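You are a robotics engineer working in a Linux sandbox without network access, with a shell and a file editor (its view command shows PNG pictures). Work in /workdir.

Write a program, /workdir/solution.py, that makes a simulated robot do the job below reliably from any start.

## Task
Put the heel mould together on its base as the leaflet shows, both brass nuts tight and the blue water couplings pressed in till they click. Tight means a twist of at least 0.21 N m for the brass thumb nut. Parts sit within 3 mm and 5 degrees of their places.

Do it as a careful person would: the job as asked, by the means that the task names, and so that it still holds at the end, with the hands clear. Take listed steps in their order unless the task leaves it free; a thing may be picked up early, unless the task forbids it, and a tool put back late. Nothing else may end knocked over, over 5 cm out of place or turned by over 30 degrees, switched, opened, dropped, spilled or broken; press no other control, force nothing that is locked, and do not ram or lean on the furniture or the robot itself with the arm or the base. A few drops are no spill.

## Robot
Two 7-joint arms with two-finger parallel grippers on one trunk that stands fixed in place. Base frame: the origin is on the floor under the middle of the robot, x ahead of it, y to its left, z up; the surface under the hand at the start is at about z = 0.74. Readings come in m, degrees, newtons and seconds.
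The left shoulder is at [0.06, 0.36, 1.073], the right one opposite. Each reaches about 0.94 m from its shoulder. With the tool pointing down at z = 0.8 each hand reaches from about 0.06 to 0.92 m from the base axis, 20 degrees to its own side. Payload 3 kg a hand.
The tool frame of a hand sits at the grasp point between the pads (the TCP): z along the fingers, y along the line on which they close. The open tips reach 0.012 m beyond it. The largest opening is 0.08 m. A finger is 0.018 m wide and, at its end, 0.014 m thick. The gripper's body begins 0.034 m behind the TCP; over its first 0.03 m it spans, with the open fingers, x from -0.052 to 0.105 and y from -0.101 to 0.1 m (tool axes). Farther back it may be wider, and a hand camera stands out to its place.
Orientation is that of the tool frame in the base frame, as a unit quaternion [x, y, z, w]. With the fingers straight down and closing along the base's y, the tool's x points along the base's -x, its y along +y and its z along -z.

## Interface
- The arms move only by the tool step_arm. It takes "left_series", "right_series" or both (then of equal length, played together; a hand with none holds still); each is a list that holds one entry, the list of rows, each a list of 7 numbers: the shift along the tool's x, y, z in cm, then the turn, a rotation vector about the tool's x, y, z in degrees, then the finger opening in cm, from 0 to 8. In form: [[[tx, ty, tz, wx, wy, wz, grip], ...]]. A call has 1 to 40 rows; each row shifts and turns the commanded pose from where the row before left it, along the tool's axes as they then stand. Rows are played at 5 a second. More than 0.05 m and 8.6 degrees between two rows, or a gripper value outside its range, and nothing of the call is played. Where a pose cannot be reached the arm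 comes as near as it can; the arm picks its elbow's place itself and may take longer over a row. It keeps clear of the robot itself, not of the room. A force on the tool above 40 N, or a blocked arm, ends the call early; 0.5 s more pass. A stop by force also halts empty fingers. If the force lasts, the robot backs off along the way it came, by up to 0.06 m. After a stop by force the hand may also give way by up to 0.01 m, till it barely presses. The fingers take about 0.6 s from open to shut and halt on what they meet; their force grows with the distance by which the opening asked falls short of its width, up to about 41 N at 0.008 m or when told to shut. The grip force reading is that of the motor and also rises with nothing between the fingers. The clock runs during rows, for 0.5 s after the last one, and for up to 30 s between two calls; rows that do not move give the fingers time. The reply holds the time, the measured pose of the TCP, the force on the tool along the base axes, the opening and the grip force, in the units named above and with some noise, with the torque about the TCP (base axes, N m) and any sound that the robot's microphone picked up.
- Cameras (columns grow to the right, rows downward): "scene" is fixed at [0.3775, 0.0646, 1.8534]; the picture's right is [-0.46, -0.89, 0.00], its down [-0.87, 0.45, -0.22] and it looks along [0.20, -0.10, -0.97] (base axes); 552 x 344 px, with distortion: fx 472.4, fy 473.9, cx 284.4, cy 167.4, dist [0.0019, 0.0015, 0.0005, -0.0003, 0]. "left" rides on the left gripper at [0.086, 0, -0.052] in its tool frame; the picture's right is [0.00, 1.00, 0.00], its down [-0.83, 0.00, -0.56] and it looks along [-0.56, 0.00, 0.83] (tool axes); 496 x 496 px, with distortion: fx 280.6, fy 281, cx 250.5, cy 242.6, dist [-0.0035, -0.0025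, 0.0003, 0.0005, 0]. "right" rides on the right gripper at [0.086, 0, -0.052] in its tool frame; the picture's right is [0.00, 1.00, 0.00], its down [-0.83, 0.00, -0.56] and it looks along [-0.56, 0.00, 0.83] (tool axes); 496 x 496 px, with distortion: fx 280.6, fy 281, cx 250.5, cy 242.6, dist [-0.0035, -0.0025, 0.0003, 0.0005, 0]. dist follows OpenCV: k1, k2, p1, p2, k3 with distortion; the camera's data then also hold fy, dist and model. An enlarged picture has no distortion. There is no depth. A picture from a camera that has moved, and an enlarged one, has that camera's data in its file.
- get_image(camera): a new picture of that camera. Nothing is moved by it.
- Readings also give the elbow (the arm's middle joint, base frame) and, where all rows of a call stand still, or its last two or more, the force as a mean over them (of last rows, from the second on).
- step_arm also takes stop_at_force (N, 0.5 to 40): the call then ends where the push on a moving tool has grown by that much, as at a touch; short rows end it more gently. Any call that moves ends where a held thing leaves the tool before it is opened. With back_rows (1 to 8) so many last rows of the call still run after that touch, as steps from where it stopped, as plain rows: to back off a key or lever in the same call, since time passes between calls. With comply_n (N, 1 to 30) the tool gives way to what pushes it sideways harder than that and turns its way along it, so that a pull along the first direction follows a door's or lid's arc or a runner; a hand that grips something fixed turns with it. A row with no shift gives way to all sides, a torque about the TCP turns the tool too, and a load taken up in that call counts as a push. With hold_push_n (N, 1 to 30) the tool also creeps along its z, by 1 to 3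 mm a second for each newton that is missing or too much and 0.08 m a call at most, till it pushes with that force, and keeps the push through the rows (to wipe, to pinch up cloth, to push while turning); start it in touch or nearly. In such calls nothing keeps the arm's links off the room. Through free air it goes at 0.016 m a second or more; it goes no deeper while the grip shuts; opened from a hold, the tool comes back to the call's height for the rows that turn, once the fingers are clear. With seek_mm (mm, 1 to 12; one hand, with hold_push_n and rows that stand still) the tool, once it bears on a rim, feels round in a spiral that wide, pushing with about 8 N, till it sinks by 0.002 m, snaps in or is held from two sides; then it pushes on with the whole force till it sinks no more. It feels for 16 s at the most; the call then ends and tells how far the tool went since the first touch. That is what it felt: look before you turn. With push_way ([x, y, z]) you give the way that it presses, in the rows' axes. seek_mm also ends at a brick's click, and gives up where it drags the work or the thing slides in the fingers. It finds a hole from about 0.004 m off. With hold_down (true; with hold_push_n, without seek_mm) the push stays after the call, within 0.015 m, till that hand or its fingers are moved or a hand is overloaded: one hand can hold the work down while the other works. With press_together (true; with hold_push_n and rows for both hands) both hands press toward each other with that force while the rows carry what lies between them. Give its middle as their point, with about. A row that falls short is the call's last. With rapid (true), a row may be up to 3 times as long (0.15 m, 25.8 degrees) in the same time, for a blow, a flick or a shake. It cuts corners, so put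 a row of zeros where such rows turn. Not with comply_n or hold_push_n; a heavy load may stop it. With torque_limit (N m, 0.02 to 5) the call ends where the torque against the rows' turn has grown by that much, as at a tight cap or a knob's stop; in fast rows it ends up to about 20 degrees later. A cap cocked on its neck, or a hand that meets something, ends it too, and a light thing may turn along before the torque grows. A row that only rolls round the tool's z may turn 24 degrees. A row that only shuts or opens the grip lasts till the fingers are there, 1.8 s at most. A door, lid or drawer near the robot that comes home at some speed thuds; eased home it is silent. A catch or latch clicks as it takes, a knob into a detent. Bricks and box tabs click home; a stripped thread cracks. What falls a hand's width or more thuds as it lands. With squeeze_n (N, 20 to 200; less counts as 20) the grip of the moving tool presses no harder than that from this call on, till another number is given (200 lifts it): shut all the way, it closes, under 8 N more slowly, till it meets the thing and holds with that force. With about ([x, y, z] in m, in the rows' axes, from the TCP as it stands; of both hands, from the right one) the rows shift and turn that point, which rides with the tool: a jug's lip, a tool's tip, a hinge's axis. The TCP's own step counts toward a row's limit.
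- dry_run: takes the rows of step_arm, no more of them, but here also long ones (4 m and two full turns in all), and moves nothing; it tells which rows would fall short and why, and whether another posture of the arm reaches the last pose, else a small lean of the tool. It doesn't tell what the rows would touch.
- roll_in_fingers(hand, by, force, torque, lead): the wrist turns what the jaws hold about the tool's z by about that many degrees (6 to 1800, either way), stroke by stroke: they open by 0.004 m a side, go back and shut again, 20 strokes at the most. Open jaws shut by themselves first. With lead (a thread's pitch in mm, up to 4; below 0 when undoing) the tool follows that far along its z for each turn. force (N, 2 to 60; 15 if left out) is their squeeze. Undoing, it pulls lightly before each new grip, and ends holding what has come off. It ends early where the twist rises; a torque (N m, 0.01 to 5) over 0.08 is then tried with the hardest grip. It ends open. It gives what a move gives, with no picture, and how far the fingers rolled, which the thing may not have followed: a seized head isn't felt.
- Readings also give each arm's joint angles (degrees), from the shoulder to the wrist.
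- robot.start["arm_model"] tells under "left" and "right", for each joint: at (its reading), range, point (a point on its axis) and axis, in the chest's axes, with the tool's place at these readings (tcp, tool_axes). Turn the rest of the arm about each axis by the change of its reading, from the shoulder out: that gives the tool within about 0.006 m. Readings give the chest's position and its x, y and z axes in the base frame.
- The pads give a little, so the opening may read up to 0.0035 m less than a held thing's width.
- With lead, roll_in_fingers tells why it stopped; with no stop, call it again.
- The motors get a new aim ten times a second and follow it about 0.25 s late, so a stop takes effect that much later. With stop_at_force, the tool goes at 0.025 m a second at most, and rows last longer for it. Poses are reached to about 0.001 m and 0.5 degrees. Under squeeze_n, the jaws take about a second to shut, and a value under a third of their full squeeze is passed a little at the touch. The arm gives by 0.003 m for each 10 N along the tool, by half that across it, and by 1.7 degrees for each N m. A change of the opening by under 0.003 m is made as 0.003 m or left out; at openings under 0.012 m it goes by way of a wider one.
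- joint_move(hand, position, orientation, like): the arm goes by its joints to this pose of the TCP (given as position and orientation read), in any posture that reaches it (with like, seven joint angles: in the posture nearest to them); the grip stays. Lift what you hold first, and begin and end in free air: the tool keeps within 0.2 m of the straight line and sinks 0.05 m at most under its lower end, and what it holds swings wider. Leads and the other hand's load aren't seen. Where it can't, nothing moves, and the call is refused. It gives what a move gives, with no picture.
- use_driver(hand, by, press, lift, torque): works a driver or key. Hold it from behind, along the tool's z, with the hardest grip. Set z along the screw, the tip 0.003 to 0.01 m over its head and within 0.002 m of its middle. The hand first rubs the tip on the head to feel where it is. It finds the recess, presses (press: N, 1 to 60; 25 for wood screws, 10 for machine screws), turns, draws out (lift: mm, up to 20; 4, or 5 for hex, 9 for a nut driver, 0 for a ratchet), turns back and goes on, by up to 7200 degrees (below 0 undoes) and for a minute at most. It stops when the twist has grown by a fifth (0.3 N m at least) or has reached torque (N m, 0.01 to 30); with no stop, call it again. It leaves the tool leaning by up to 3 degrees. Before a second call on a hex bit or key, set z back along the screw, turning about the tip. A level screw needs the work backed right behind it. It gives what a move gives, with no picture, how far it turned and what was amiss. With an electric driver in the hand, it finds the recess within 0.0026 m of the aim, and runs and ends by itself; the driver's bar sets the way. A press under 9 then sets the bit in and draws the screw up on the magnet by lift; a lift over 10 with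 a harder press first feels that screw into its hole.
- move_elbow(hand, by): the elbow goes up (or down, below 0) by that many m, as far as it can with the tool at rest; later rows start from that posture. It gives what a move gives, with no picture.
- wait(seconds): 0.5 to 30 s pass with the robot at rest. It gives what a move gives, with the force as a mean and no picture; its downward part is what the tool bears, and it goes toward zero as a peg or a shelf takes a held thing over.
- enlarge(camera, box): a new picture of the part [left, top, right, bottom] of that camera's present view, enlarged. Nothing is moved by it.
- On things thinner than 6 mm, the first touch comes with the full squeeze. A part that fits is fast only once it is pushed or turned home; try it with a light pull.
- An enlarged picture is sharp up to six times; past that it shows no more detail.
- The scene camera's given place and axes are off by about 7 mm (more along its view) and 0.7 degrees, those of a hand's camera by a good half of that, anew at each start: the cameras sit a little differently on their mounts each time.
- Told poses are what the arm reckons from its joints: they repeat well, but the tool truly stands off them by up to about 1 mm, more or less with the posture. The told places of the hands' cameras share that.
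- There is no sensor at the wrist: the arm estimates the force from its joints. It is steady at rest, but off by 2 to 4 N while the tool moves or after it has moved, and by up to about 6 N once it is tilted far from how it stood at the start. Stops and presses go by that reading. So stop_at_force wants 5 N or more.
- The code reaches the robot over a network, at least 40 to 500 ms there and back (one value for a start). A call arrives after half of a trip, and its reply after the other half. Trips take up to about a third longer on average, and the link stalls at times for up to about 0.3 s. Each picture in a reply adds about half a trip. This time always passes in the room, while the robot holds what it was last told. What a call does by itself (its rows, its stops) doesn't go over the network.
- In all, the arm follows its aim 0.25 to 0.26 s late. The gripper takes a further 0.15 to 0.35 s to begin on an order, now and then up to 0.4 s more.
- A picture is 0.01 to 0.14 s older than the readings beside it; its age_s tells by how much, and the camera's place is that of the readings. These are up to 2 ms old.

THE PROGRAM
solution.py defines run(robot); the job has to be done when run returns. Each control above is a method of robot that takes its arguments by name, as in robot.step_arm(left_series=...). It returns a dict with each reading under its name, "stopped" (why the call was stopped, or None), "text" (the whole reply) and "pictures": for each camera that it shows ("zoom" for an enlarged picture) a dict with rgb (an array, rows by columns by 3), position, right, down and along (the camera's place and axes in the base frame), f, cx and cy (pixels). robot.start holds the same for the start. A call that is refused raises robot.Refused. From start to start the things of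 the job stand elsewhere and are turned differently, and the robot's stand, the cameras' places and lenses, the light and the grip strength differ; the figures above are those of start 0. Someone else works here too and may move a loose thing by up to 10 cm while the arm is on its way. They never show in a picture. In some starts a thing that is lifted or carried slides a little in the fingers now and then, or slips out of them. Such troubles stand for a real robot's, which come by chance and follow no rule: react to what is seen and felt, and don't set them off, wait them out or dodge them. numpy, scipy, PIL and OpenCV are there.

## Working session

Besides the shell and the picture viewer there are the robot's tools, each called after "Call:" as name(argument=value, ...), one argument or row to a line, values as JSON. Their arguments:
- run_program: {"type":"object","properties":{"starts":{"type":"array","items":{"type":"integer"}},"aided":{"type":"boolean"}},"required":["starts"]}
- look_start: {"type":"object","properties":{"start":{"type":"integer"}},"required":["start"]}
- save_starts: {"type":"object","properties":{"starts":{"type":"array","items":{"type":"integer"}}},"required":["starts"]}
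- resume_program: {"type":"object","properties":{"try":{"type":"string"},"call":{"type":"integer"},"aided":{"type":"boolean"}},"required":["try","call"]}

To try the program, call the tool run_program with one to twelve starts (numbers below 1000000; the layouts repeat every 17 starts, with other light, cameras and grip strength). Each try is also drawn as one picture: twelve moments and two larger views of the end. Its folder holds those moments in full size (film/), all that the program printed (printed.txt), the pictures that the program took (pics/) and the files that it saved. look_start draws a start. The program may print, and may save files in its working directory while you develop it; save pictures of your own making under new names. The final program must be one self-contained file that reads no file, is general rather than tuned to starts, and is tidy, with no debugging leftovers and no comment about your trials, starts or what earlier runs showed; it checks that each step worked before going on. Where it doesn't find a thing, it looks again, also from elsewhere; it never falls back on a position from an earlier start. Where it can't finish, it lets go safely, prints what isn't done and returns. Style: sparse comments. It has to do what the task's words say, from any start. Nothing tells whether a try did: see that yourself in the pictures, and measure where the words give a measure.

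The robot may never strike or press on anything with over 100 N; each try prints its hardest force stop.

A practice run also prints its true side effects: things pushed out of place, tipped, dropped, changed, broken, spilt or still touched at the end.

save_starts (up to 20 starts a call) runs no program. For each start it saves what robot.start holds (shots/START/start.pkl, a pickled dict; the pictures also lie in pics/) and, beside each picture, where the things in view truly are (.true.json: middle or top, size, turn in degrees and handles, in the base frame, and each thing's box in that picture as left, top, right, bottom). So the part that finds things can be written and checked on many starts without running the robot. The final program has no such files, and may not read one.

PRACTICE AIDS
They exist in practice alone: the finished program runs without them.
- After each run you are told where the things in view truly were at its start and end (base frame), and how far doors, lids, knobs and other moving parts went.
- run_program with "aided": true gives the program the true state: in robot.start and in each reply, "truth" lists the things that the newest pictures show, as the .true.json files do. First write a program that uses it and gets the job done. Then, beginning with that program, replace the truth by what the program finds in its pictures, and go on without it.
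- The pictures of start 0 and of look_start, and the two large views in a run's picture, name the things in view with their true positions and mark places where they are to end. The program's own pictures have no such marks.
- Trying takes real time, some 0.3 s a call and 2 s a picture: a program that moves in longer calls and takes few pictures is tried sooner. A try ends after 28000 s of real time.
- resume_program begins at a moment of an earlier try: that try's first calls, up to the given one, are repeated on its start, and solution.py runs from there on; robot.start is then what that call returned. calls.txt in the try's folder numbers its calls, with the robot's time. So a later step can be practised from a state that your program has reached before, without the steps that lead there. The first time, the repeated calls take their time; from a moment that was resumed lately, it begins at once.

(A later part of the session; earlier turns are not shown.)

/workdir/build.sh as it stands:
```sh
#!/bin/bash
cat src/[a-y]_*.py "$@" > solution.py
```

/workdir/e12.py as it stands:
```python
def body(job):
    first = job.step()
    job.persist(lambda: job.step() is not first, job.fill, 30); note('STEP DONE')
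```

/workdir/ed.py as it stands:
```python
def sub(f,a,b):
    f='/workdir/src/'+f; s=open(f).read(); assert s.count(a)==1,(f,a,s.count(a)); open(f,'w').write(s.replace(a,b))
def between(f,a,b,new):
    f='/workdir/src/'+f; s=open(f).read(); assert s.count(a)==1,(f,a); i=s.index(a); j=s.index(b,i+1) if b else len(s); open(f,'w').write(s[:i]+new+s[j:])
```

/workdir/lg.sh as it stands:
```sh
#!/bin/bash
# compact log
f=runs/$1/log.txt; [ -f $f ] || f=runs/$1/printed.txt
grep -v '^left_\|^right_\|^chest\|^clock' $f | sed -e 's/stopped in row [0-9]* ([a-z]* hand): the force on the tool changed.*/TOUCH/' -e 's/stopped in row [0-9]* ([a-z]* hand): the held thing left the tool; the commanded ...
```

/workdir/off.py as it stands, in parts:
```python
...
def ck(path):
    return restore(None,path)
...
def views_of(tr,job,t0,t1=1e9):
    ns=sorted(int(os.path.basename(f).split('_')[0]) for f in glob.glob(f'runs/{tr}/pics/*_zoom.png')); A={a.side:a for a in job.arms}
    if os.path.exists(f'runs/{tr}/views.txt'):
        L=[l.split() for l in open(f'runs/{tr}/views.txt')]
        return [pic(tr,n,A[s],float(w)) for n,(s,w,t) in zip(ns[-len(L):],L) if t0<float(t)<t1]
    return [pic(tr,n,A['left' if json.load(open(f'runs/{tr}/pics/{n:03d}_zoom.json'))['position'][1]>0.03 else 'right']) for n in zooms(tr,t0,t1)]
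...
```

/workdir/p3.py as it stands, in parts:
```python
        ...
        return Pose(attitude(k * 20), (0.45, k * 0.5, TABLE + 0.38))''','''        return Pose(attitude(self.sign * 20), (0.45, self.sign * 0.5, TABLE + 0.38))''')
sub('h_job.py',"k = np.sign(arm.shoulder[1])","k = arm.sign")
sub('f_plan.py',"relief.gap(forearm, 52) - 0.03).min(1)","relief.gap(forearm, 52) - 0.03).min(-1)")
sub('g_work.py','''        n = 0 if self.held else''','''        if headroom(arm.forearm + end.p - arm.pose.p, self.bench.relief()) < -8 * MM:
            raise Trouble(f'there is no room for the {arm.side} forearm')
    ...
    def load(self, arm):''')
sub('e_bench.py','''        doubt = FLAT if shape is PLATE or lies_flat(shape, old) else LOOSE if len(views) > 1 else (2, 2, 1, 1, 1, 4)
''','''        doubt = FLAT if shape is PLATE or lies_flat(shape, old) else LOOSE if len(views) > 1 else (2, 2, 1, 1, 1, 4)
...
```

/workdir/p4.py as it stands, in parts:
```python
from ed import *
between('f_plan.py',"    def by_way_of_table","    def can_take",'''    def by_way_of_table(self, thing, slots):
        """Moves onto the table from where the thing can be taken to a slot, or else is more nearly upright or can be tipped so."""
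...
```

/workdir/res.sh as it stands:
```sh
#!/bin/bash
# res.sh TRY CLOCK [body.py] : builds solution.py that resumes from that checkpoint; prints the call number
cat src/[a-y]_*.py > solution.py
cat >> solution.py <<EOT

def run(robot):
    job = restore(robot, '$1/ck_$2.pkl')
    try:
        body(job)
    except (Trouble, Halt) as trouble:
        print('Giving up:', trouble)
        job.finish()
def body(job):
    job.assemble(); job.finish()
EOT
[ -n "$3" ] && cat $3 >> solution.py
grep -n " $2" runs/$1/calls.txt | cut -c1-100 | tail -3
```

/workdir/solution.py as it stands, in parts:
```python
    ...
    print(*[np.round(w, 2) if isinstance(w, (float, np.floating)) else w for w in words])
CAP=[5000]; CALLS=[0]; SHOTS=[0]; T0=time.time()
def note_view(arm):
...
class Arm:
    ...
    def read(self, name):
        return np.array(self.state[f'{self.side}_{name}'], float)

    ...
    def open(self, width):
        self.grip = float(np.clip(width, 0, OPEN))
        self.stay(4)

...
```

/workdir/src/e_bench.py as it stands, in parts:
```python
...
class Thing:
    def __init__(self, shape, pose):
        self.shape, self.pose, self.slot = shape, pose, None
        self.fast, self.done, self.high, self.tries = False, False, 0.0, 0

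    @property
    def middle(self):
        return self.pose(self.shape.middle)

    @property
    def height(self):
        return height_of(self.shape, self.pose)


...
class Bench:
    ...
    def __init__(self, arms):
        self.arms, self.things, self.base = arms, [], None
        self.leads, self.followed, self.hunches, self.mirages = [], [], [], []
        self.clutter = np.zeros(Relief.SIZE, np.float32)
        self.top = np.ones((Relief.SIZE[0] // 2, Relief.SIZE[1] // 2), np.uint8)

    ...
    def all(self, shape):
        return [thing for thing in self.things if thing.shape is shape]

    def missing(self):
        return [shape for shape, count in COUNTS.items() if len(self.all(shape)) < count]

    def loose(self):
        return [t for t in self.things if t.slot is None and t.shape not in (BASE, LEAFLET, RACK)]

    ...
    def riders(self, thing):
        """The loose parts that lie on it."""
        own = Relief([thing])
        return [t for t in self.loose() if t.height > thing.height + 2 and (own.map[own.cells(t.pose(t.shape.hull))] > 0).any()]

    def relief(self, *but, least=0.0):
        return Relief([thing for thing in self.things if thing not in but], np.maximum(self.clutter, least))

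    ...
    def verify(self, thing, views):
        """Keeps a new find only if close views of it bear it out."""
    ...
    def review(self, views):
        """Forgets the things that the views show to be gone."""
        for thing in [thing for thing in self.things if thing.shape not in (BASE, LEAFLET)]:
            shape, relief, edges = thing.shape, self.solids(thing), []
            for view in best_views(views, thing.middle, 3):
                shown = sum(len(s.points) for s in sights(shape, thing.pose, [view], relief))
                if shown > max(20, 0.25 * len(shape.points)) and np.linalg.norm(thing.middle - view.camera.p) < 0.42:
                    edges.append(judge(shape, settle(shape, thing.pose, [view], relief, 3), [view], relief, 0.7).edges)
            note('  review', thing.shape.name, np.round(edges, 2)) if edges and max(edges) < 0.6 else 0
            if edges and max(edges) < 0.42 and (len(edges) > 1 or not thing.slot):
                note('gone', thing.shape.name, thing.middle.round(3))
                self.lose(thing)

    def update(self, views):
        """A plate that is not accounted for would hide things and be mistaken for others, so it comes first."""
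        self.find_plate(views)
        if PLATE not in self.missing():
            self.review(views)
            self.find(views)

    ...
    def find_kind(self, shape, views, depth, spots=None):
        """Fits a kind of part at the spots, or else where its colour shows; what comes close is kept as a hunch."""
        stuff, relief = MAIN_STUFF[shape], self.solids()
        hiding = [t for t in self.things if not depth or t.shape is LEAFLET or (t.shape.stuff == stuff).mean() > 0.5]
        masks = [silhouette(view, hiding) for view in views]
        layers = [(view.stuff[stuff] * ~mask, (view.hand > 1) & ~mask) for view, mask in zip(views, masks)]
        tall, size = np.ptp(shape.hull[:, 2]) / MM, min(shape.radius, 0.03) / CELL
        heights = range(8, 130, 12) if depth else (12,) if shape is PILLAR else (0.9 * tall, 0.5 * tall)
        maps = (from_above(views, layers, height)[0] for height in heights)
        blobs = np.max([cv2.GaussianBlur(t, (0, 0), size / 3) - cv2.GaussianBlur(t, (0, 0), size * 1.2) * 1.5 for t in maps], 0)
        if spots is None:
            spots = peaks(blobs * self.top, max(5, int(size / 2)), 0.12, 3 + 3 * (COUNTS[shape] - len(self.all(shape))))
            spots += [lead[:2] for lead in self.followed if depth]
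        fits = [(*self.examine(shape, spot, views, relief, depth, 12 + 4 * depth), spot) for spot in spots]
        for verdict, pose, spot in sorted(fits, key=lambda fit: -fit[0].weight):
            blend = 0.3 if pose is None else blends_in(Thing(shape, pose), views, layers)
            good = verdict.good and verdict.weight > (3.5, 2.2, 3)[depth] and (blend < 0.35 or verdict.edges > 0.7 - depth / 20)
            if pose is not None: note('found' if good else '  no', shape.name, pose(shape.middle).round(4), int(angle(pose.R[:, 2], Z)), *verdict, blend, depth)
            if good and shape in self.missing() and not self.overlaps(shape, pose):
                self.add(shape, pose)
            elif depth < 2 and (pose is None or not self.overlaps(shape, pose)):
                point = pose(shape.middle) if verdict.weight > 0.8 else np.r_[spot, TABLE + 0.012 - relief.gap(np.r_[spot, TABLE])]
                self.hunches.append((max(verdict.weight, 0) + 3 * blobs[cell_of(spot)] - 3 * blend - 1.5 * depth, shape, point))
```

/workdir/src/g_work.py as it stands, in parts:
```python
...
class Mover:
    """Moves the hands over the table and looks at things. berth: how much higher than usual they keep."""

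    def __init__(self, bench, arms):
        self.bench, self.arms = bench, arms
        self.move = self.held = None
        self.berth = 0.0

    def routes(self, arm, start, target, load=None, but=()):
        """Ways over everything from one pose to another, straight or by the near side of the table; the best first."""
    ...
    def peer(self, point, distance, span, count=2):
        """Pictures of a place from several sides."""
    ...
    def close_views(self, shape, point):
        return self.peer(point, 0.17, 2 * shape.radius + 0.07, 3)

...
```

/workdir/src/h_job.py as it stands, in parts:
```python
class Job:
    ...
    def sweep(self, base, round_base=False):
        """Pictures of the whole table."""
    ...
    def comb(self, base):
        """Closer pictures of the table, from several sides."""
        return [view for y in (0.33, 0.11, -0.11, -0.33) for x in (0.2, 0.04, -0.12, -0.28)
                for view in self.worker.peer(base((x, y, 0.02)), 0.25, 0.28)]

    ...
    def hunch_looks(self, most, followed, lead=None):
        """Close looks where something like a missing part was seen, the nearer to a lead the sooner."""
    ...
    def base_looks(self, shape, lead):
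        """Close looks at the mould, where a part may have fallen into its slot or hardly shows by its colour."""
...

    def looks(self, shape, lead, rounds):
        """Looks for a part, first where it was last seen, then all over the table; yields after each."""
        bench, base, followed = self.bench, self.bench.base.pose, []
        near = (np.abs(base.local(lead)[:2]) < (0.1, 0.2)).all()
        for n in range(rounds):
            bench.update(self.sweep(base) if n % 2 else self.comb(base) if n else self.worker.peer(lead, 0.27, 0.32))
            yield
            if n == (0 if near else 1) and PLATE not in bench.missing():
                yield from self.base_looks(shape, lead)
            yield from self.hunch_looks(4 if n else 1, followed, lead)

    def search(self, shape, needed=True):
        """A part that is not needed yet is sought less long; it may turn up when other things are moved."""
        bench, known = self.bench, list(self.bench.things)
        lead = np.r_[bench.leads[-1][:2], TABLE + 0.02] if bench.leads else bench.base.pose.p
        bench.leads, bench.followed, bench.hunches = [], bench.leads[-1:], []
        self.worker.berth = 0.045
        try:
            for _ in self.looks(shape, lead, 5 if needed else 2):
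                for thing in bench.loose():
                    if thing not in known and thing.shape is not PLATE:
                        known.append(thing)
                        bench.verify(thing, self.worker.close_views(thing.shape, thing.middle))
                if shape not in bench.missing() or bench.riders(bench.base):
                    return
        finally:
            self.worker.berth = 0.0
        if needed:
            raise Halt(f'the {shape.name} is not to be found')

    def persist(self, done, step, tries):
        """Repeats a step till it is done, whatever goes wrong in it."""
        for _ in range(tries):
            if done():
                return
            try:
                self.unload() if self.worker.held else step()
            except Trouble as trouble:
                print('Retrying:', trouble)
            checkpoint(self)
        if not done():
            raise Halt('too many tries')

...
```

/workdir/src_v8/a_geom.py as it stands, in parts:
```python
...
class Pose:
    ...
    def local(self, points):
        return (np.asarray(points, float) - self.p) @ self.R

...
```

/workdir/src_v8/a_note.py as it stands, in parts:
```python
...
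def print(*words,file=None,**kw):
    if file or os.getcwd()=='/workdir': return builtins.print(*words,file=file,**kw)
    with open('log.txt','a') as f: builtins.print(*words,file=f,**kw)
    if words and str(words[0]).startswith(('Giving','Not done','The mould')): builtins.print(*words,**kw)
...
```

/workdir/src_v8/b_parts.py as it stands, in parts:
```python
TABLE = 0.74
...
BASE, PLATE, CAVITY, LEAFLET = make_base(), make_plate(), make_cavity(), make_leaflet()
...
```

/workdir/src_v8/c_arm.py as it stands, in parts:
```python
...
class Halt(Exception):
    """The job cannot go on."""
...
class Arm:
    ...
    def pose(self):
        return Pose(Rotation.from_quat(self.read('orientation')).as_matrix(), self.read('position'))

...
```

View /workdir/runs/041_start102/film.png

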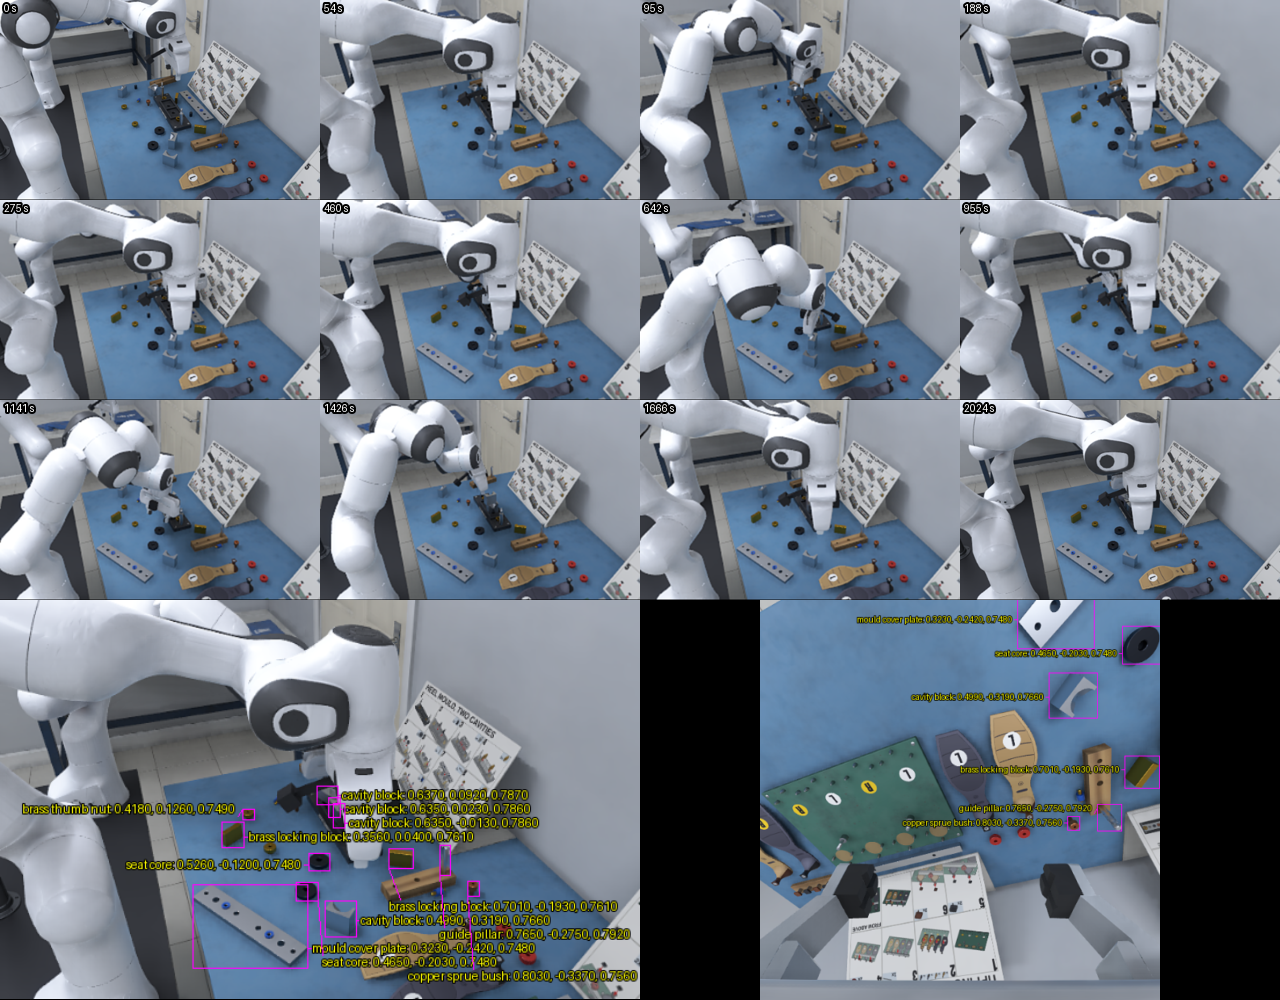

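```bash
cd /workdir && cat > /tmp/e.py <<'EOF'
from ed import *
g='g_work.py'; h='h_job.py'; e='e_bench.py'; f='f_plan.py'
sub(e, '''        """Forgets the things that the views show to be gone."""
        for thing in [thing for thing in self.things if thing.shape not in (BASE, LEAFLET)]:
''', '''        """Forgets the things that the views show to be gone. While a part is missing, it may just be hiding those in the mould."""
        for thing in [thing for thing in self.things if thing.shape not in (BASE, LEAFLET) and not (thing.slot and self.missing())]:
''')
sub(g, """        self.berth = 0.0

""", '''
    @property
    def berth(self):
        """A missing part may lie on top of anything, so an empty hand keeps that much higher."""
        return 0.045 * bool(self.bench.missing() and not self.held)

''')
sub(g, " berth: how much higher than usual they keep.", "")
between(h, "    def looks(self, shape, lead, rounds):", "    def persist(", '''    def looks(self, shape, lead, rounds):
        """Looks for a part, first where it was last seen, then all over the table; yields after each."""
        bench, base, followed = self.bench, self.bench.base.pose, []
        for n in range(rounds):
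            bench.update(self.sweep(base) if n % 2 else self.comb(base) if n else self.worker.peer(lead, 0.27, 0.32))
            yield
            if n == (0 if bench.by_mould(lead) else 1) and PLATE not in bench.missing():
                yield from self.base_looks(shape, lead)
            yield from self.hunch_looks(4 if n else 1, followed, lead)

    def search(self, shape, needed=True):
        """A part that is not needed yet is sought less long; it may turn up when other things are moved."""
        bench, known = self.bench, list(self.bench.things)
        lead = np.r_[bench.leads[-1][:2], TABLE + 0.02] if bench.leads else bench.base.pose.p
        bench.leads, bench.sought_at, bench.hunches = [], [lead[:2]], []
        for _ in self.looks(shape, lead, 5 if needed else 2):
            for thing in bench.loose():
                if thing not in known and thing.shape is not PLATE:
                    known.append(thing)
                    bench.verify(thing, self.worker.close_views(thing.shape, thing.middle))
            if shape not in bench.missing() or bench.riders(bench.base):
                if bench.by_mould(lead) and not bench.missing():
                    bench.review(self.worker.peer(lead, 0.27, 0.32))
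                return
        if needed:
            raise Halt(f'the {shape.name} is not to be found')

''')
sub(e, "self.leads, self.followed, self.hunches, self.mirages", "self.leads, self.sought_at, self.hunches, self.mirages")
sub(e, "            spots += [lead[:2] for lead in self.followed if depth]\n", "            spots += self.sought_at if depth else []\n")
sub(e, "    def relief(self, *but, least=0.0):", '''    def by_mould(self, point):
        return (np.abs(self.base.pose.local(point)[:2]) < (0.1, 0.2)).all()

    def relief(self, *but, least=0.0):''')
EOF
PYTHONPATH=. python3 /tmp/e.py; cat > t30.py <<'EOF'
from off import *
job=ck('035_start102/ck_660.7.pkl'); B=job.bench; base=B.base.pose
V=views_of('041_start102',job,660.8,681); print(len(V))
B.sought_at=[B.leads[0][:2]]; t=time.time(); B.update(V); print(time.time()-t, B.missing()); B.review(V); print(B.missing())
EOF
python3 t30.py; ./res.sh 035_start102 660.7 e12.py
```

```text
2
found cavity block [ 0.6244 -0.0087  0.8381] 0 0.89 0.99 14.35 0.49 1
  no cavity block [ 0.7386 -0.1927  0.766 ] 0 0.41 0.09 -2.4 0.07 1
  no cavity block [ 0.7367 -0.1911  0.767 ] 90 0.28 0.03 -5.12 0.08 1
43.81786012649536 []
[]
324:324 660.7 s step_arm
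```

Call:
resume_program(
  try="035_start102",
  call=324,
)

```text
start 102: the program ran to its end; ended at 784 s after 50 calls; force stops 0; side effects: none; picture: runs/042_start102/film.png
truly, at the start (base frame, m): mould cover plate middle [0.778, 0.012, 0.748], turned -87.0 degrees; core pin middle [0.53, 0.297, 0.758], turned -72.0 degrees; cavity block middle [0.441, 0.255, 0.766], turned -45.0 degrees; cavity block middle [0.607, 0.206, 0.766], turned 114.0 degrees; brass locking block middle [0.701, 0.085, 0.761], turned 149.0 degrees; seat core middle [0.526, -0.12, 0.748], turned -84.0 degrees; guide pillar middle [0.762, 0.305, 0.792], turned -80.0 degrees; copper sprue bush middle [0.545, 0.106, 0.756], turned 67.0 degrees; core pin middle [0.717, -0.061, 0.758], turned -55.0 degrees; cavity block middle [0.55, -0.224, 0.766], turned -36.0 degrees; cavity block middle [0.499, -0.319, 0.766], turned -139.0 degrees; brass locking block middle [0.701, -0.193, 0.761], turned 58.0 degrees; seat core middle [0.465, -0.203, 0.748], turned 34.0 degrees; guide pillar middle [0.765, -0.275, 0.792], turned -90.0 degrees; copper sprue bush middle [0.803, -0.337, 0.756], turned 126.0 degrees; brass thumb nut middle [0.418, 0.126, 0.749], turned -39.0 degrees
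truly, at the end (base frame, m): mould cover plate middle [0.323, -0.242, 0.748], turned -60.0 degrees; core pin middle [0.635, 0.038, 0.764], turned -71.0 degrees; cavity block middle [0.441, 0.255, 0.766], turned -45.0 degrees; cavity block middle [0.635, -0.013, 0.786], turned 89.0 degrees; brass locking block middle [0.356, 0.04, 0.761], turned 119.0 degrees; seat core middle [0.526, -0.12, 0.748], turned -84.0 degrees; guide pillar middle [0.762, 0.305, 0.792], turned -80.0 degrees; cavity block middle [0.635, 0.023, 0.786], turned -90.0 degrees; cavity block middle [0.499, -0.319, 0.766], turned -139.0 degrees; brass locking block middle [0.701, -0.193, 0.761], turned 58.0 degrees; seat core middle [0.465, -0.203, 0.748], turned 34.0 degrees; guide pillar middle [0.765, -0.275, 0.792], turned -90.0 degrees; copper sprue bush middle [0.803, -0.337, 0.756], turned 126.0 degrees; brass thumb nut middle [0.418, 0.126, 0.749], turned -39.0 degrees; water coupling middle [0.508, 0.162, 0.748], turned 54.0 degrees; brass thumb nut middle [0.432, -0.033, 0.749], turned -68.0 degrees
```

```bash
cd /workdir && W=130 ./lg.sh 042_start102 | grep "^==\|Retry\|STEP\|Giving\|STOP\|found\|shut\|gone\|verify\|seated" | head -30; ./res.sh 035_start86 767.3 e12.py
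```

```text
found cavity block [0.6244 -0.0088 0.8381] 0 0.9 0.99 14.49 0.48 1
 verify cavity block [0.624 -0.009 0.838] 0.85 1.0 14.7 0.3 0.47
== cavity block [0.624 -0.009 0.838] to cavity block at +18 mm left 0.27 yaw -84 lean 0 z 120.6 > yaw -90 lean 0 z 68.6 clock 739.
 shut 53.7 54.0 33.0
 s004 seated [0.82 0.78 0.73] [0.2 0.5 0.6] True
STEP DONE
373:373 767.3 s step_arm
```

```bash
cd /workdir && cat all.sh; timeout 560 ./all.sh sim.py 2>&1 | tail -20 | cut -c1-150
```

```text
#!/bin/bash
# all.sh script [args]: run on all 17 stored surveys -> v/o_TRY.txt
s=$1; shift; export OMP_NUM_THREADS=1 OPENBLAS_NUM_THREADS=1
tr ' ' '\n' < S17 | xargs -P2 -I{} sh -c "python3 $s {} $* > v/o_{}.txt 2>&1"
for t in $(cat S17); do cat v/o_$t.txt; done
cover plate [0.739 0.106] 0 > ([0.3, 0.01], 0) l 8.1 yaw -84 lean -8 z 19.8 op59 > yaw 111 lean -8 z 19.8 0s
sprue bush [ 0.522 -0.065] 179 > ([0.46, 0.01], 90) l 9.6 yaw -135 lean 43 z 16.6 op29 > yaw -135 lean -33 z 16.7 6s
sprue bush [0.45 0.  ] 90 > t -32 mm l 5.1 yaw -135 lean 35 z 16.2 op29 > yaw -135 lean -55 z 112.6 0s
water coupling [0.444 0.217] 89 > ([0.45, 0.02], 89) l 5.4 yaw -62 lean 15 z 17.8 op43 > yaw -2 lean 15 z 17.8 3s
water coupling [ 0.834 -0.268] 89 > ([0.43, 0.0], 90) r 5.5 yaw 57 lean 0 z 18.4 op24 > yaw -3 lean 0 z 18.4 1s
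OK 24 28s plate [0.739 0.106] 0 > ([0.3, 0.01], 0) l 8.1 yaw -84
--- L 14
locking block [0.838 0.359] 0 > t -69 mm l 6.9 yaw 167 lean -8 z 44.1 op61 > yaw -90 lean -8 z 64.1 0s
water coupling [0.58 0.33] 90 > t -64 mm l 6.7 yaw -108 lean 30 z 16.4 op24 > yaw -120 lean -60 z 116.5 0s
OK 23 16s plate [0.73  0.105] 0 > ([0.35, -0.3], 0) l 4.4 yaw -9
--- L 15
locking block [ 0.895 -0.328] 0 > t -69 mm r 5.6 yaw 56 lean -20 z 38.0 op61 > yaw 90 lean -20 z 58.0 0s
water coupling [0.495 0.289] 89 > ([0.38, 0.05], 89) l 5.8 yaw 24 lean 15 z 17.8 op43 > yaw -6 lean 15 z 17.8 3s
water coupling [ 0.472 -0.036] 180 > ([0.45, 0.02], 90) r 7.9 yaw 135 lean -20 z 20.6 op24 > yaw 90 lean 50 z 16.2 21s
OK 26 42s plate [ 0.73  -0.045] 0 > ([0.35, 0.18], 0) r 4.6 yaw 
--- L 16
water coupling [0.745 0.104] 89 > ([0.4, -0.2], 89) l 6.5 yaw -174 lean 0 z 17.4 op40 > yaw -9 lean -0 z 17.4 1s
locking block [ 0.651 -0.288] 0 > ([0.55, -0.07], 0) r 4.8 yaw 62 lean 35 z 39.1 op61 > yaw 2 lean 35 z 39.1 1s
water coupling [ 0.629 -0.146] 89 > ([0.48, -0.03], 89) r 4.8 yaw 29 lean 0 z 18.4 op24 > yaw -1 lean 0 z 18.4 1s
OK 24 16s plate [0.78  0.065] 0 > ([0.34, 0.09], 0) l 4.9 yaw 90
```

```bash
cd /workdir && for t in $(cat S17); do tail -1 v/o_$t.txt | cut -c1-9; done | tr '\n' '|'; ./build.sh e10.py; sed -i 's/CAP=\[5000\]/CAP=[4500]/' solution.py; python3 -c "import ast;ast.parse(open('/workdir/solution.py').read())"
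```

```text
OK 27 22s|OK 26 19s|OK 22 13s|OK 25 16s|OK 24 16s|OK 23 16s|OK 21 13s|OK 28 29s|OK 26 25s|OK 25 21s|OK 24 17s|OK 24 17s|OK 25 18s|OK 24 28s|OK 23 16s|OK 26 42s|OK 24 16s|
```

Call:
run_program(
  starts=[87,89,91,93,94,96,97,100],
  aided=true,
)

```text
start 87: the program ran to its end; ended at 2367 s after 1700 calls; force stops 1, the hardest at 40 N; side effects: mould coupling on the floor; picture: runs/043_start87/film.png
truly, at the start (base frame, m): mould cover plate middle [0.878, 0.085, 0.748], turned -88.0 degrees; core pin middle [0.669, 0.162, 0.758], turned 47.0 degrees; cavity block middle [0.586, 0.297, 0.766], turned 51.0 degrees; cavity block middle [0.743, 0.307, 0.766], turned 34.0 degrees; brass locking block middle [0.821, 0.298, 0.761], turned 54.0 degrees; seat core middle [0.67, 0.379, 0.748], turned 97.0 degrees; guide pillar middle [0.865, 0.385, 0.792], turned -90.0 degrees; copper sprue bush middle [0.925, 0.409, 0.756], turned 84.0 degrees; core pin middle [0.806, 0.078, 0.758], turned 137.0 degrees; cavity block middle [0.522, -0.098, 0.766], turned 168.0 degrees; cavity block middle [0.624, -0.035, 0.766], turned -88.0 degrees; brass locking block middle [0.599, 0.085, 0.761], turned 48.0 degrees; seat core middle [0.61, -0.114, 0.748], turned -93.0 degrees; guide pillar middle [0.878, -0.225, 0.792], turned -103.0 degrees; copper sprue bush middle [0.809, -0.112, 0.756], turned -163.0 degrees; brass thumb nut middle [0.797, 0.448, 0.749], turned -170.0 degrees
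truly, at the end (base frame, m): mould cover plate middle [0.736, 0.106, 0.831], turned -90.0 degrees; core pin middle [0.735, 0.137, 0.764], turned -178.0 degrees; cavity block middle [0.735, 0.123, 0.786], turned -90.0 degrees; cavity block middle [0.735, 0.087, 0.786], turned 90.0 degrees; brass locking block middle [0.735, 0.173, 0.781], turned -90.0 degrees; seat core middle [0.735, 0.137, 0.815], turned 128.0 degrees; guide pillar middle [0.735, 0.201, 0.794], turned -75.0 degrees; copper sprue bush middle [0.736, 0.137, 0.832], turned 9.0 degrees; core pin middle [0.735, 0.072, 0.764], turned 135.0 degrees; cavity block middle [0.735, 0.152, 0.786], turned 90.0 degrees; cavity block middle [0.735, 0.058, 0.786], turned -90.0 degrees; brass locking block middle [0.735, 0.036, 0.781], turned -90.0 degrees; seat core middle [0.735, 0.072, 0.815], turned 64.0 degrees; guide pillar middle [0.735, 0.009, 0.794], turned -58.0 degrees; copper sprue bush middle [0.736, 0.073, 0.832], turned -163.0 degrees; brass thumb nut middle [0.735, 0.233, 0.845], turned -19.0 degrees
Giving up: too many tries
Not done: water coupling at -64 mm

start 89: the program crashed; ended at 5113 s after 2556 calls; force stops 0; side effects: none; picture: runs/043_start89/film.png
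truly, at the start (base frame, m): mould cover plate middle [0.826, 0.102, 0.748], turned -93.0 degrees; core pin middle [0.699, -0.142, 0.758], turned -66.0 degrees; cavity block middle [0.618, 0.277, 0.766], turned 40.0 degrees; cavity block middle [0.548, 0.067, 0.766], turned -98.0 degrees; brass locking block middle [0.606, 0.116, 0.761], turned -2.0 degrees; seat core middle [0.524, 0.25, 0.748], turned -88.0 degrees; guide pillar middle [0.815, 0.335, 0.792], turned -90.0 degrees; copper sprue bush middle [0.71, 0.375, 0.756], turned 59.0 degrees; core pin middle [0.479, 0.18, 0.758], turned -57.0 degrees; cavity block middle [0.632, -0.173, 0.766], turned 6.0 degrees; cavity block middle [0.564, -0.197, 0.766], turned 10.0 degrees; brass locking block middle [0.577, -0.28, 0.761], turned -117.0 degrees; seat core middle [0.474, -0.102, 0.748], turned 55.0 degrees; guide pillar middle [0.831, -0.218, 0.792], turned -61.0 degrees; copper sprue bush middle [0.738, -0.006, 0.756], turned -17.0 degrees; brass thumb nut middle [0.752, 0.237, 0.749], turned -7.0 degrees
truly, at the end (base frame, m): mould cover plate middle [0.396, 0.258, 0.748], turned 45.0 degrees; core pin middle [0.685, 0.023, 0.764], turned 159.0 degrees; cavity block middle [0.618, 0.277, 0.766], turned 40.0 degrees; cavity block middle [0.548, 0.067, 0.766], turned -98.0 degrees; brass locking block middle [0.606, 0.116, 0.761], turned -2.0 degrees; seat core middle [0.524, 0.25, 0.748], turned -88.0 degrees; guide pillar middle [0.815, 0.335, 0.792], turned -90.0 degrees; copper sprue bush middle [0.71, 0.375, 0.756], turned 59.0 degrees; core pin middle [0.684, 0.09, 0.766], turned 143.0 degrees; cavity block middle [0.632, -0.173, 0.766], turned 6.0 degrees; cavity block middle [0.564,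 -0.197, 0.766], turned 10.0 degrees; brass locking block middle [0.577, -0.28, 0.761], turned -117.0 degrees; seat core middle [0.474, -0.102, 0.748], turned 55.0 degrees; guide pillar middle [0.831, -0.218, 0.792], turned -61.0 degrees; copper sprue bush middle [0.401, -0.021, 0.756], turned -16.0 degrees; brass thumb nut middle [0.396, 0.079, 0.749], turned -78.0 degrees
dev time cap

start 91: the program ran to its end; ended at 4328 s after 1820 calls; force stops 0; side effects: none; picture: runs/043_start91/film.png
truly, at the start (base frame, m): mould cover plate middle [0.8, -0.053, 0.748], turned -91.0 degrees; core pin middle [0.575, 0.018, 0.758], turned -110.0 degrees; cavity block middle [0.524, -0.078, 0.766], turned -81.0 degrees; cavity block middle [0.606, 0.179, 0.766], turned -57.0 degrees; brass locking block middle [0.483, 0.133, 0.761], turned 115.0 degrees; seat core middle [0.486, 0.258, 0.748], turned -97.0 degrees; guide pillar middle [0.875, 0.269, 0.792], turned -89.0 degrees; copper sprue bush middle [0.801, 0.239, 0.762], turned -103.0 degrees; core pin middle [0.512, -0.032, 0.758], turned 4.0 degrees; cavity block middle [0.61, -0.278, 0.766], turned -100.0 degrees; cavity block middle [0.724, -0.179, 0.766], turned 105.0 degrees; brass locking block middle [0.74, -0.003, 0.761], turned 175.0 degrees; seat core middle [0.614, -0.192, 0.748], turned 121.0 degrees; guide pillar middle [0.815, -0.291, 0.792], turned -101.0 degrees; copper sprue bush middle [0.6, -0.065, 0.756], turned 31.0 degrees; brass thumb nut middle [0.46, 0.059, 0.749], turned -43.0 degrees
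truly, at the end (base frame, m): mould cover plate middle [0.685, 0.005, 0.831], turned -90.0 degrees; core pin middle [0.685, 0.037, 0.764], turned -101.0 degrees; cavity block middle [0.685, 0.052, 0.786], turned 90.0 degrees; cavity block middle [0.685, 0.022, 0.786], turned -90.0 degrees; brass locking block middle [0.685, 0.073, 0.781], turned -90.0 degrees; seat core middle [0.685, 0.037, 0.815], turned -68.0 degrees; guide pillar middle [0.685, 0.101, 0.794], turned -13.0 degrees; copper sprue bush middle [0.801, 0.239, 0.762], turned -103.0 degrees; core pin middle [0.685, -0.027, 0.764], turned -147.0 degrees; cavity block middle [0.685, -0.013, 0.786], turned 90.0 degrees; cavity block middle [0.685, -0.042, 0.786], turned -90.0 degrees; brass locking block middle [0.685, -0.063, 0.781], turned 90.0 degrees; guide pillar middle [0.685, -0.091, 0.794], turned -135.0 degrees; copper sprue bush middle [0.6, -0.065, 0.756], turned 31.0 degrees; brass thumb nut middle [0.685, -0.123, 0.845], turned 119.0 degrees; water coupling middle [0.474, 0.193, 0.748], turned 107.0 degrees
Giving up: the thumb nut is not to be found
Not done: thumb nut at -128 mm, sprue bush at +32 mm, sprue bush at -32 mm, water coupling at +64 mm, water coupling at -64 mm

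start 93: the program ran to its end; ended at 2747 s after 1075 calls; force stops 0; side effects: none; picture: runs/043_start93/film.png
truly, at the start (base frame, m): mould cover plate middle [0.776, -0.067, 0.748], turned -88.0 degrees; core pin middle [0.715, -0.076, 0.758], turned 78.0 degrees; cavity block middle [0.399, -0.022, 0.766], turned -62.0 degrees; cavity block middle [0.612, 0.188, 0.766], turned 110.0 degrees; brass locking block middle [0.516, 0.204, 0.761], turned 140.0 degrees; seat core middle [0.316, 0.083, 0.748], turned -2.0 degrees; guide pillar middle [0.831, 0.235, 0.792], turned -93.0 degrees; copper sprue bush middle [0.633, -0.011, 0.762], turned -88.0 degrees; core pin middle [0.703, -0.177, 0.758], turned -59.0 degrees; cavity block middle [0.453, -0.155, 0.766], turned -54.0 degrees; cavity block middle [0.854, -0.359, 0.766], turned -100.0 degrees; brass locking block middle [0.71, -0.253, 0.761], turned 78.0 degrees; seat core middle [0.353, -0.212, 0.748], turned -114.0 degrees; guide pillar middle [0.732, -0.316, 0.792], turned -95.0 degrees; copper sprue bush middle [0.755, -0.395, 0.756], turned 17.0 degrees; brass thumb nut middle [0.494, 0.127, 0.749], turned -131.0 degrees
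truly, at the end (base frame, m): mould cover plate middle [0.636, -0.045, 0.831], turned -90.0 degrees; core pin middle [0.635, -0.012, 0.764], turned 87.0 degrees; cavity block middle [0.635, -0.027, 0.786], turned -90.0 degrees; cavity block middle [0.635, -0.062, 0.786], turned 90.0 degrees; brass locking block middle [0.635, 0.023, 0.781], turned 90.0 degrees; guide pillar middle [0.635, 0.051, 0.794], turned -162.0 degrees; copper sprue bush middle [0.636, -0.077, 0.832], turned -87.0 degrees; core pin middle [0.635, -0.077, 0.764], turned -60.0 degrees; cavity block middle [0.635, -0.092, 0.786], turned -90.0 degrees; cavity block middle [0.635, 0.002, 0.786], turned 90.0 degrees; brass locking block middle [0.635, -0.113, 0.781], turned 90.0 degrees; guide pillar middle [0.635, -0.141, 0.794], turned -120.0 degrees; copper sprue bush middle [0.636, -0.012, 0.832], turned -14.0 degrees; brass thumb nut middle [0.635, 0.083, 0.845], turned 5.0 degrees; water coupling middle [0.636, 0.019, 0.846], turned 86.0 degrees; water coupling middle [0.636, -0.108, 0.846], turned 158.0 degrees
The mould is assembled.

start 94: the program ran to its end; ended at 2179 s after 867 calls; force stops 0; side effects: none; picture: runs/043_start94/film.png
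truly, at the start (base frame, m): mould cover plate middle [0.76, -0.045, 0.748], turned -90.0 degrees; core pin middle [0.793, -0.224, 0.758], turned -67.0 degrees; cavity block middle [0.457, 0.13, 0.766], turned -163.0 degrees; cavity block middle [0.478, -0.173, 0.766], turned 168.0 degrees; brass locking block middle [0.694, 0.07, 0.761], turned -166.0 degrees; seat core middle [0.589, 0.182, 0.748], turned 88.0 degrees; guide pillar middle [0.815, 0.233, 0.792], turned -83.0 degrees; copper sprue bush middle [0.577, 0.098, 0.756], turned -157.0 degrees; core pin middle [0.517, 0.01, 0.758], turned -37.0 degrees; cavity block middle [0.467, -0.074, 0.766], turned 82.0 degrees; cavity block middle [0.916, -0.327, 0.766], turned 40.0 degrees; brass locking block middle [0.555, -0.092, 0.761], turned 101.0 degrees; seat core middle [0.771, -0.377, 0.748], turned 125.0 degrees; guide pillar middle [0.755, -0.298, 0.792], turned -100.0 degrees; copper sprue bush middle [0.37, -0.217, 0.756], turned -71.0 degrees; brass thumb nut middle [0.577, 0.251, 0.749], turned 118.0 degrees
truly, at the end (base frame, m): mould cover plate middle [0.636, -0.046, 0.831], turned -90.0 degrees; cavity block middle [0.635, -0.063, 0.786], turned 90.0 degrees; cavity block middle [0.635, -0.027, 0.786], turned -90.0 degrees; brass locking block middle [0.635, -0.113, 0.781], turned 90.0 degrees; seat core middle [0.635, -0.078, 0.815], turned 179.0 degrees; guide pillar middle [0.635, 0.051, 0.794], turned -30.0 degrees; copper sprue bush middle [0.636, -0.078, 0.832], turned 114.0 degrees; core pin middle [0.635, -0.078, 0.764], turned -30.0 degrees; cavity block middle [0.635, -0.092, 0.786], turned -90.0 degrees; cavity block middle [0.635, 0.002, 0.786], turned 90.0 degrees; brass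 locking block middle [0.635, 0.023, 0.781], turned -90.0 degrees; seat core middle [0.635, -0.013, 0.815], turned 46.0 degrees; copper sprue bush middle [0.635, -0.014, 0.832], turned -145.0 degrees; brass thumb nut middle [0.635, 0.083, 0.845], turned -5.0 degrees; water coupling middle [0.635, -0.109, 0.846], turned -10.0 degrees; brass thumb nut middle [0.635, -0.173, 0.845], turned 33.0 degrees
The mould is assembled.

start 96: the program ran to its end; ended at 2401 s after 1040 calls; force stops 0; side effects: none; picture: runs/043_start96/film.png
truly, at the start (base frame, m): mould cover plate middle [0.769, -0.049, 0.748], turned -87.0 degrees; core pin middle [0.703, -0.078, 0.758], turned 112.0 degrees; cavity block middle [0.741, 0.165, 0.766], turned 141.0 degrees; cavity block middle [0.553, 0.2, 0.766], turned -90.0 degrees; brass locking block middle [0.518, 0.102, 0.761], turned 80.0 degrees; seat core middle [0.832, 0.251, 0.748], turned 94.0 degrees; guide pillar middle [0.698, 0.274, 0.792], turned -82.0 degrees; copper sprue bush middle [0.495, 0.012, 0.756], turned -158.0 degrees; core pin middle [0.516, -0.374, 0.758], turned -63.0 degrees; cavity block middle [0.386, -0.144, 0.766], turned 2.0 degrees; cavity block middle [0.715, -0.244, 0.766], turned -9.0 degrees; brass locking block middle [0.52, -0.058, 0.761], turned -11.0 degrees; seat core middle [0.602, -0.249, 0.748], turned -160.0 degrees; guide pillar middle [0.724, -0.322, 0.792], turned -86.0 degrees; copper sprue bush middle [0.522, -0.274, 0.756], turned 65.0 degrees; brass thumb nut middle [0.411, 0.138, 0.749], turned 79.0 degrees
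truly, at the end (base frame, m): mould cover plate middle [0.635, -0.044, 0.831], turned -90.0 degrees; core pin middle [0.635, -0.013, 0.764], turned 78.0 degrees; cavity block middle [0.635, -0.062, 0.786], turned 90.0 degrees; cavity block middle [0.635, -0.027, 0.786], turned -90.0 degrees; brass locking block middle [0.635, 0.023, 0.781], turned -90.0 degrees; seat core middle [0.635, -0.077, 0.815], turned 64.0 degrees; guide pillar middle [0.635, 0.051, 0.794], turned -31.0 degrees; copper sprue bush middle [0.634, -0.077, 0.832], turned 63.0 degrees; cavity block middle [0.635, 0.002, 0.786], turned 90.0 degrees; cavity block middle [0.635, -0.091, 0.786], turned -90.0 degrees; brass locking block middle [0.635, -0.113, 0.781], turned -90.0 degrees; seat core middle [0.635, -0.012, 0.815], turned -101.0 degrees; guide pillar middle [0.635, -0.141, 0.794], turned 34.0 degrees; copper sprue bush middle [0.635, -0.011, 0.832], turned -24.0 degrees; water coupling middle [0.635, 0.02, 0.846], turned 28.0 degrees; brass thumb nut middle [0.635, 0.083, 0.845], turned -2.0 degrees
The mould is assembled.

start 97: the program ran to its end; ended at 2269 s after 908 calls; force stops 0; side effects: none; picture: runs/043_start97/film.png
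truly, at the start (base frame, m): mould cover plate middle [0.76, -0.045, 0.748], turned -90.0 degrees; core pin middle [0.766, 0.145, 0.758], turned -90.0 degrees; cavity block middle [0.541, 0.143, 0.766], turned 99.0 degrees; cavity block middle [0.658, 0.148, 0.766], turned -110.0 degrees; brass locking block middle [0.596, 0.214, 0.761], turned -179.0 degrees; seat core middle [0.411, -0.081, 0.748], turned 58.0 degrees; guide pillar middle [0.843, 0.237, 0.792], turned -81.0 degrees; copper sprue bush middle [0.583, 0.032, 0.756], turned 123.0 degrees; core pin middle [0.442, 0.084, 0.758], turned 16.0 degrees; cavity block middle [0.452, -0.336, 0.766], turned 136.0 degrees; cavity block middle [0.555, -0.244, 0.766], turned 85.0 degrees; brass locking block middle [0.884, -0.341, 0.761], turned -108.0 degrees; seat core middle [0.422, -0.226, 0.748], turned -24.0 degrees; guide pillar middle [0.716, -0.317, 0.792], turned -61.0 degrees; copper sprue bush middle [0.813, -0.435, 0.756], turned 163.0 degrees; brass thumb nut middle [0.698, -0.133, 0.749], turned 100.0 degrees
truly, at the end (base frame, m): mould cover plate middle [0.635, -0.044, 0.831], turned -90.0 degrees; core pin middle [0.635, -0.013, 0.764], turned -75.0 degrees; cavity block middle [0.635, -0.063, 0.786], turned 90.0 degrees; cavity block middle [0.635, -0.027, 0.786], turned -90.0 degrees; brass locking block middle [0.635, 0.023, 0.781], turned -90.0 degrees; seat core middle [0.635, -0.013, 0.815], turned -152.0 degrees; guide pillar middle [0.635, 0.051, 0.794], turned -66.0 degrees; copper sprue bush middle [0.635, -0.076, 0.832], turned -12.0 degrees; core pin middle [0.635, -0.077, 0.764], turned 16.0 degrees; cavity block middle [0.635, 0.002, 0.786], turned 90.0 degrees; cavity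 block middle [0.635, -0.092, 0.786], turned -90.0 degrees; brass locking block middle [0.635, -0.113, 0.781], turned -90.0 degrees; seat core middle [0.635, -0.077, 0.815], turned 5.0 degrees; guide pillar middle [0.635, -0.141, 0.794], turned -152.0 degrees; copper sprue bush middle [0.636, -0.012, 0.832], turned -168.0 degrees; brass thumb nut middle [0.635, -0.173, 0.845], turned -78.0 degrees
The mould is assembled.

start 100: the program ran to its end; ended at 2105 s after 939 calls; force stops 1, the hardest at 40 N; side effects: none; picture: runs/043_start100/film.png
truly, at the start (base frame, m): mould cover plate middle [0.773, -0.045, 0.748], turned -93.0 degrees; core pin middle [0.709, -0.065, 0.758], turned 108.0 degrees; cavity block middle [0.484, 0.018, 0.766], turned 24.0 degrees; cavity block middle [0.683, 0.152, 0.766], turned 137.0 degrees; brass locking block middle [0.836, 0.272, 0.761], turned -37.0 degrees; seat core middle [0.487, 0.139, 0.748], turned -76.0 degrees; guide pillar middle [0.743, 0.262, 0.792], turned -80.0 degrees; copper sprue bush middle [0.576, 0.035, 0.756], turned -70.0 degrees; core pin middle [0.531, -0.22, 0.758], turned -43.0 degrees; cavity block middle [0.44, -0.348, 0.766], turned 141.0 degrees; cavity block middle [0.8, -0.375, 0.766], turned -133.0 degrees; brass locking block middle [0.896, -0.328, 0.761], turned 55.0 degrees; seat core middle [0.417, -0.218, 0.748], turned 140.0 degrees; guide pillar middle [0.687, -0.331, 0.792], turned -85.0 degrees; copper sprue bush middle [0.509, -0.292, 0.756], turned 105.0 degrees; brass thumb nut middle [0.697, 0.077, 0.749], turned 90.0 degrees
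truly, at the end (base frame, m): mould cover plate middle [0.634, -0.045, 0.831], turned -90.0 degrees; core pin middle [0.635, -0.077, 0.764], turned 108.0 degrees; cavity block middle [0.635, -0.027, 0.786], turned -90.0 degrees; cavity block middle [0.635, 0.002, 0.786], turned 90.0 degrees; brass locking block middle [0.635, 0.023, 0.781], turned -90.0 degrees; seat core middle [0.635, -0.013, 0.815], turned 101.0 degrees; guide pillar middle [0.635, 0.051, 0.794], turned 90.0 degrees; copper sprue bush middle [0.635, -0.077, 0.832], turned -3.0 degrees; cavity block middle [0.635, -0.063, 0.786], turned 90.0 degrees; cavity block middle [0.635, -0.092, 0.786], turned -90.0 degrees; brass locking block middle [0.635, -0.113, 0.781], turned 90.0 degrees; seat core middle [0.635, -0.078, 0.815], turned 170.0 degrees; guide pillar middle [0.635, -0.141, 0.794], turned -135.0 degrees; copper sprue bush middle [0.635, -0.012, 0.832], turned 14.0 degrees; brass thumb nut middle [0.635, 0.083, 0.845], turned -174.0 degrees; water coupling middle [0.634, -0.109, 0.846], turned -127.0 degrees
The mould is assembled.
```

```bash
cd /workdir; for s in 87 89 91; do echo "--- $s"; W=135 ./lg.sh 043_start$s | grep "INJECT\|Retry\|STOP\|== pull\|== secure\|Giving\|gone" | uniq -c | head -22; done
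```

```text
--- 87
      1 == pull cover plate [0.878 0.085 0.749] left 0 yaw -180 lean 25 z 26.1 [-44.6 -0. 0. ]
      1 Retrying: the grip on the cavity block failed
      1  STOP SLIP 0.0 [0.635 -0.029 0.879] 
      1 Retrying: the cavity block slipped out
      1 INJECT Retry locking block [0.714 0.165 0.891] 0.0 803.3
      1 Retrying: the locking block slipped out
      1 gone water coupling [0.576 0.225 0.748]
      1 INJECT Retry seat core [0.715 0.041 0.878] 0.0 1050.6
      1 Retrying: the seat core slipped out
      1 INJECT Retry sprue bush [0.902 0.279 0.806] 0.0 1862.2
      1 Retrying: the sprue bush slipped out
      1 == secure sprue bush at +32 mm 3.15 0
      1 INJECT Retry water coupling [0.708 0.036 0.91 ] 0.0 2029.1
      1 Retrying: the water coupling slipped out
      1 Retrying: the water coupling has slid too far in the fingers
     84 Retrying: the left hand finds no way
      1 Giving up: too many tries
--- 89
      1 == pull cover plate [0.825 0.102 0.749] left 0.08 yaw -180 lean 25 z 17.6 [-53.6 -0. 0. ]
      1 INJECT Retry core pin [0.684 0.088 0.836] 0.0 382.0
      1 Retrying: the core pin slipped out
      2 Retrying: no grip is found on the core pin
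      2 Retrying: the core pin is not where it was
      1 gone core pin [0.639 0.118 0.771]
      1 gone core pin [0.668 0.049 0.791]
      1 Retrying: the core pin lies otherwise than thought
      1 Retrying: the core pin is not where it was
      2 Retrying: the core pin lies otherwise than thought
      4 Retrying: the core pin is not where it was
      1 Retrying: the core pin lies otherwise than thought
      1 Retrying: the core pin is not where it was
      1 Retrying: no grip is found on the core pin
--- 91
      1 INJECT Retry cavity block [0.693 -0.047 0.91 ] 0.0 376.7
      1 Retrying: the cavity block slipped out
      1 Retrying: the cavity block at -18 mm does not go in
      3 Retrying: the cavity block at -47 mm does not go in
      1 INJECT Retry locking block [0.617 0.1 0.885] 0.0 2099.0
      1 Retrying: the locking block slipped out
      1 INJECT Retry guide pillar [0.809 0.152 0.863] 0.0 2407.9
      1 Retrying: the guide pillar slipped out
      1  STOP SLIP 0.0 [0.546 0.118 0.786] 
      1 Retrying: the guide pillar slipped out
      1  STOP SLIP 0.0 [0.533 0.046 0.86 ] heard: thud
      1 Retrying: the guide pillar slipped out
      1 INJECT Retry thumb nut [0.686 0.133 0.918] 0.0 3014.3
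      1 Retrying: the thumb nut slipped out
      2 Retrying: no grip is found on the thumb nut
      1 Giving up: the thumb nut is not to be found
```

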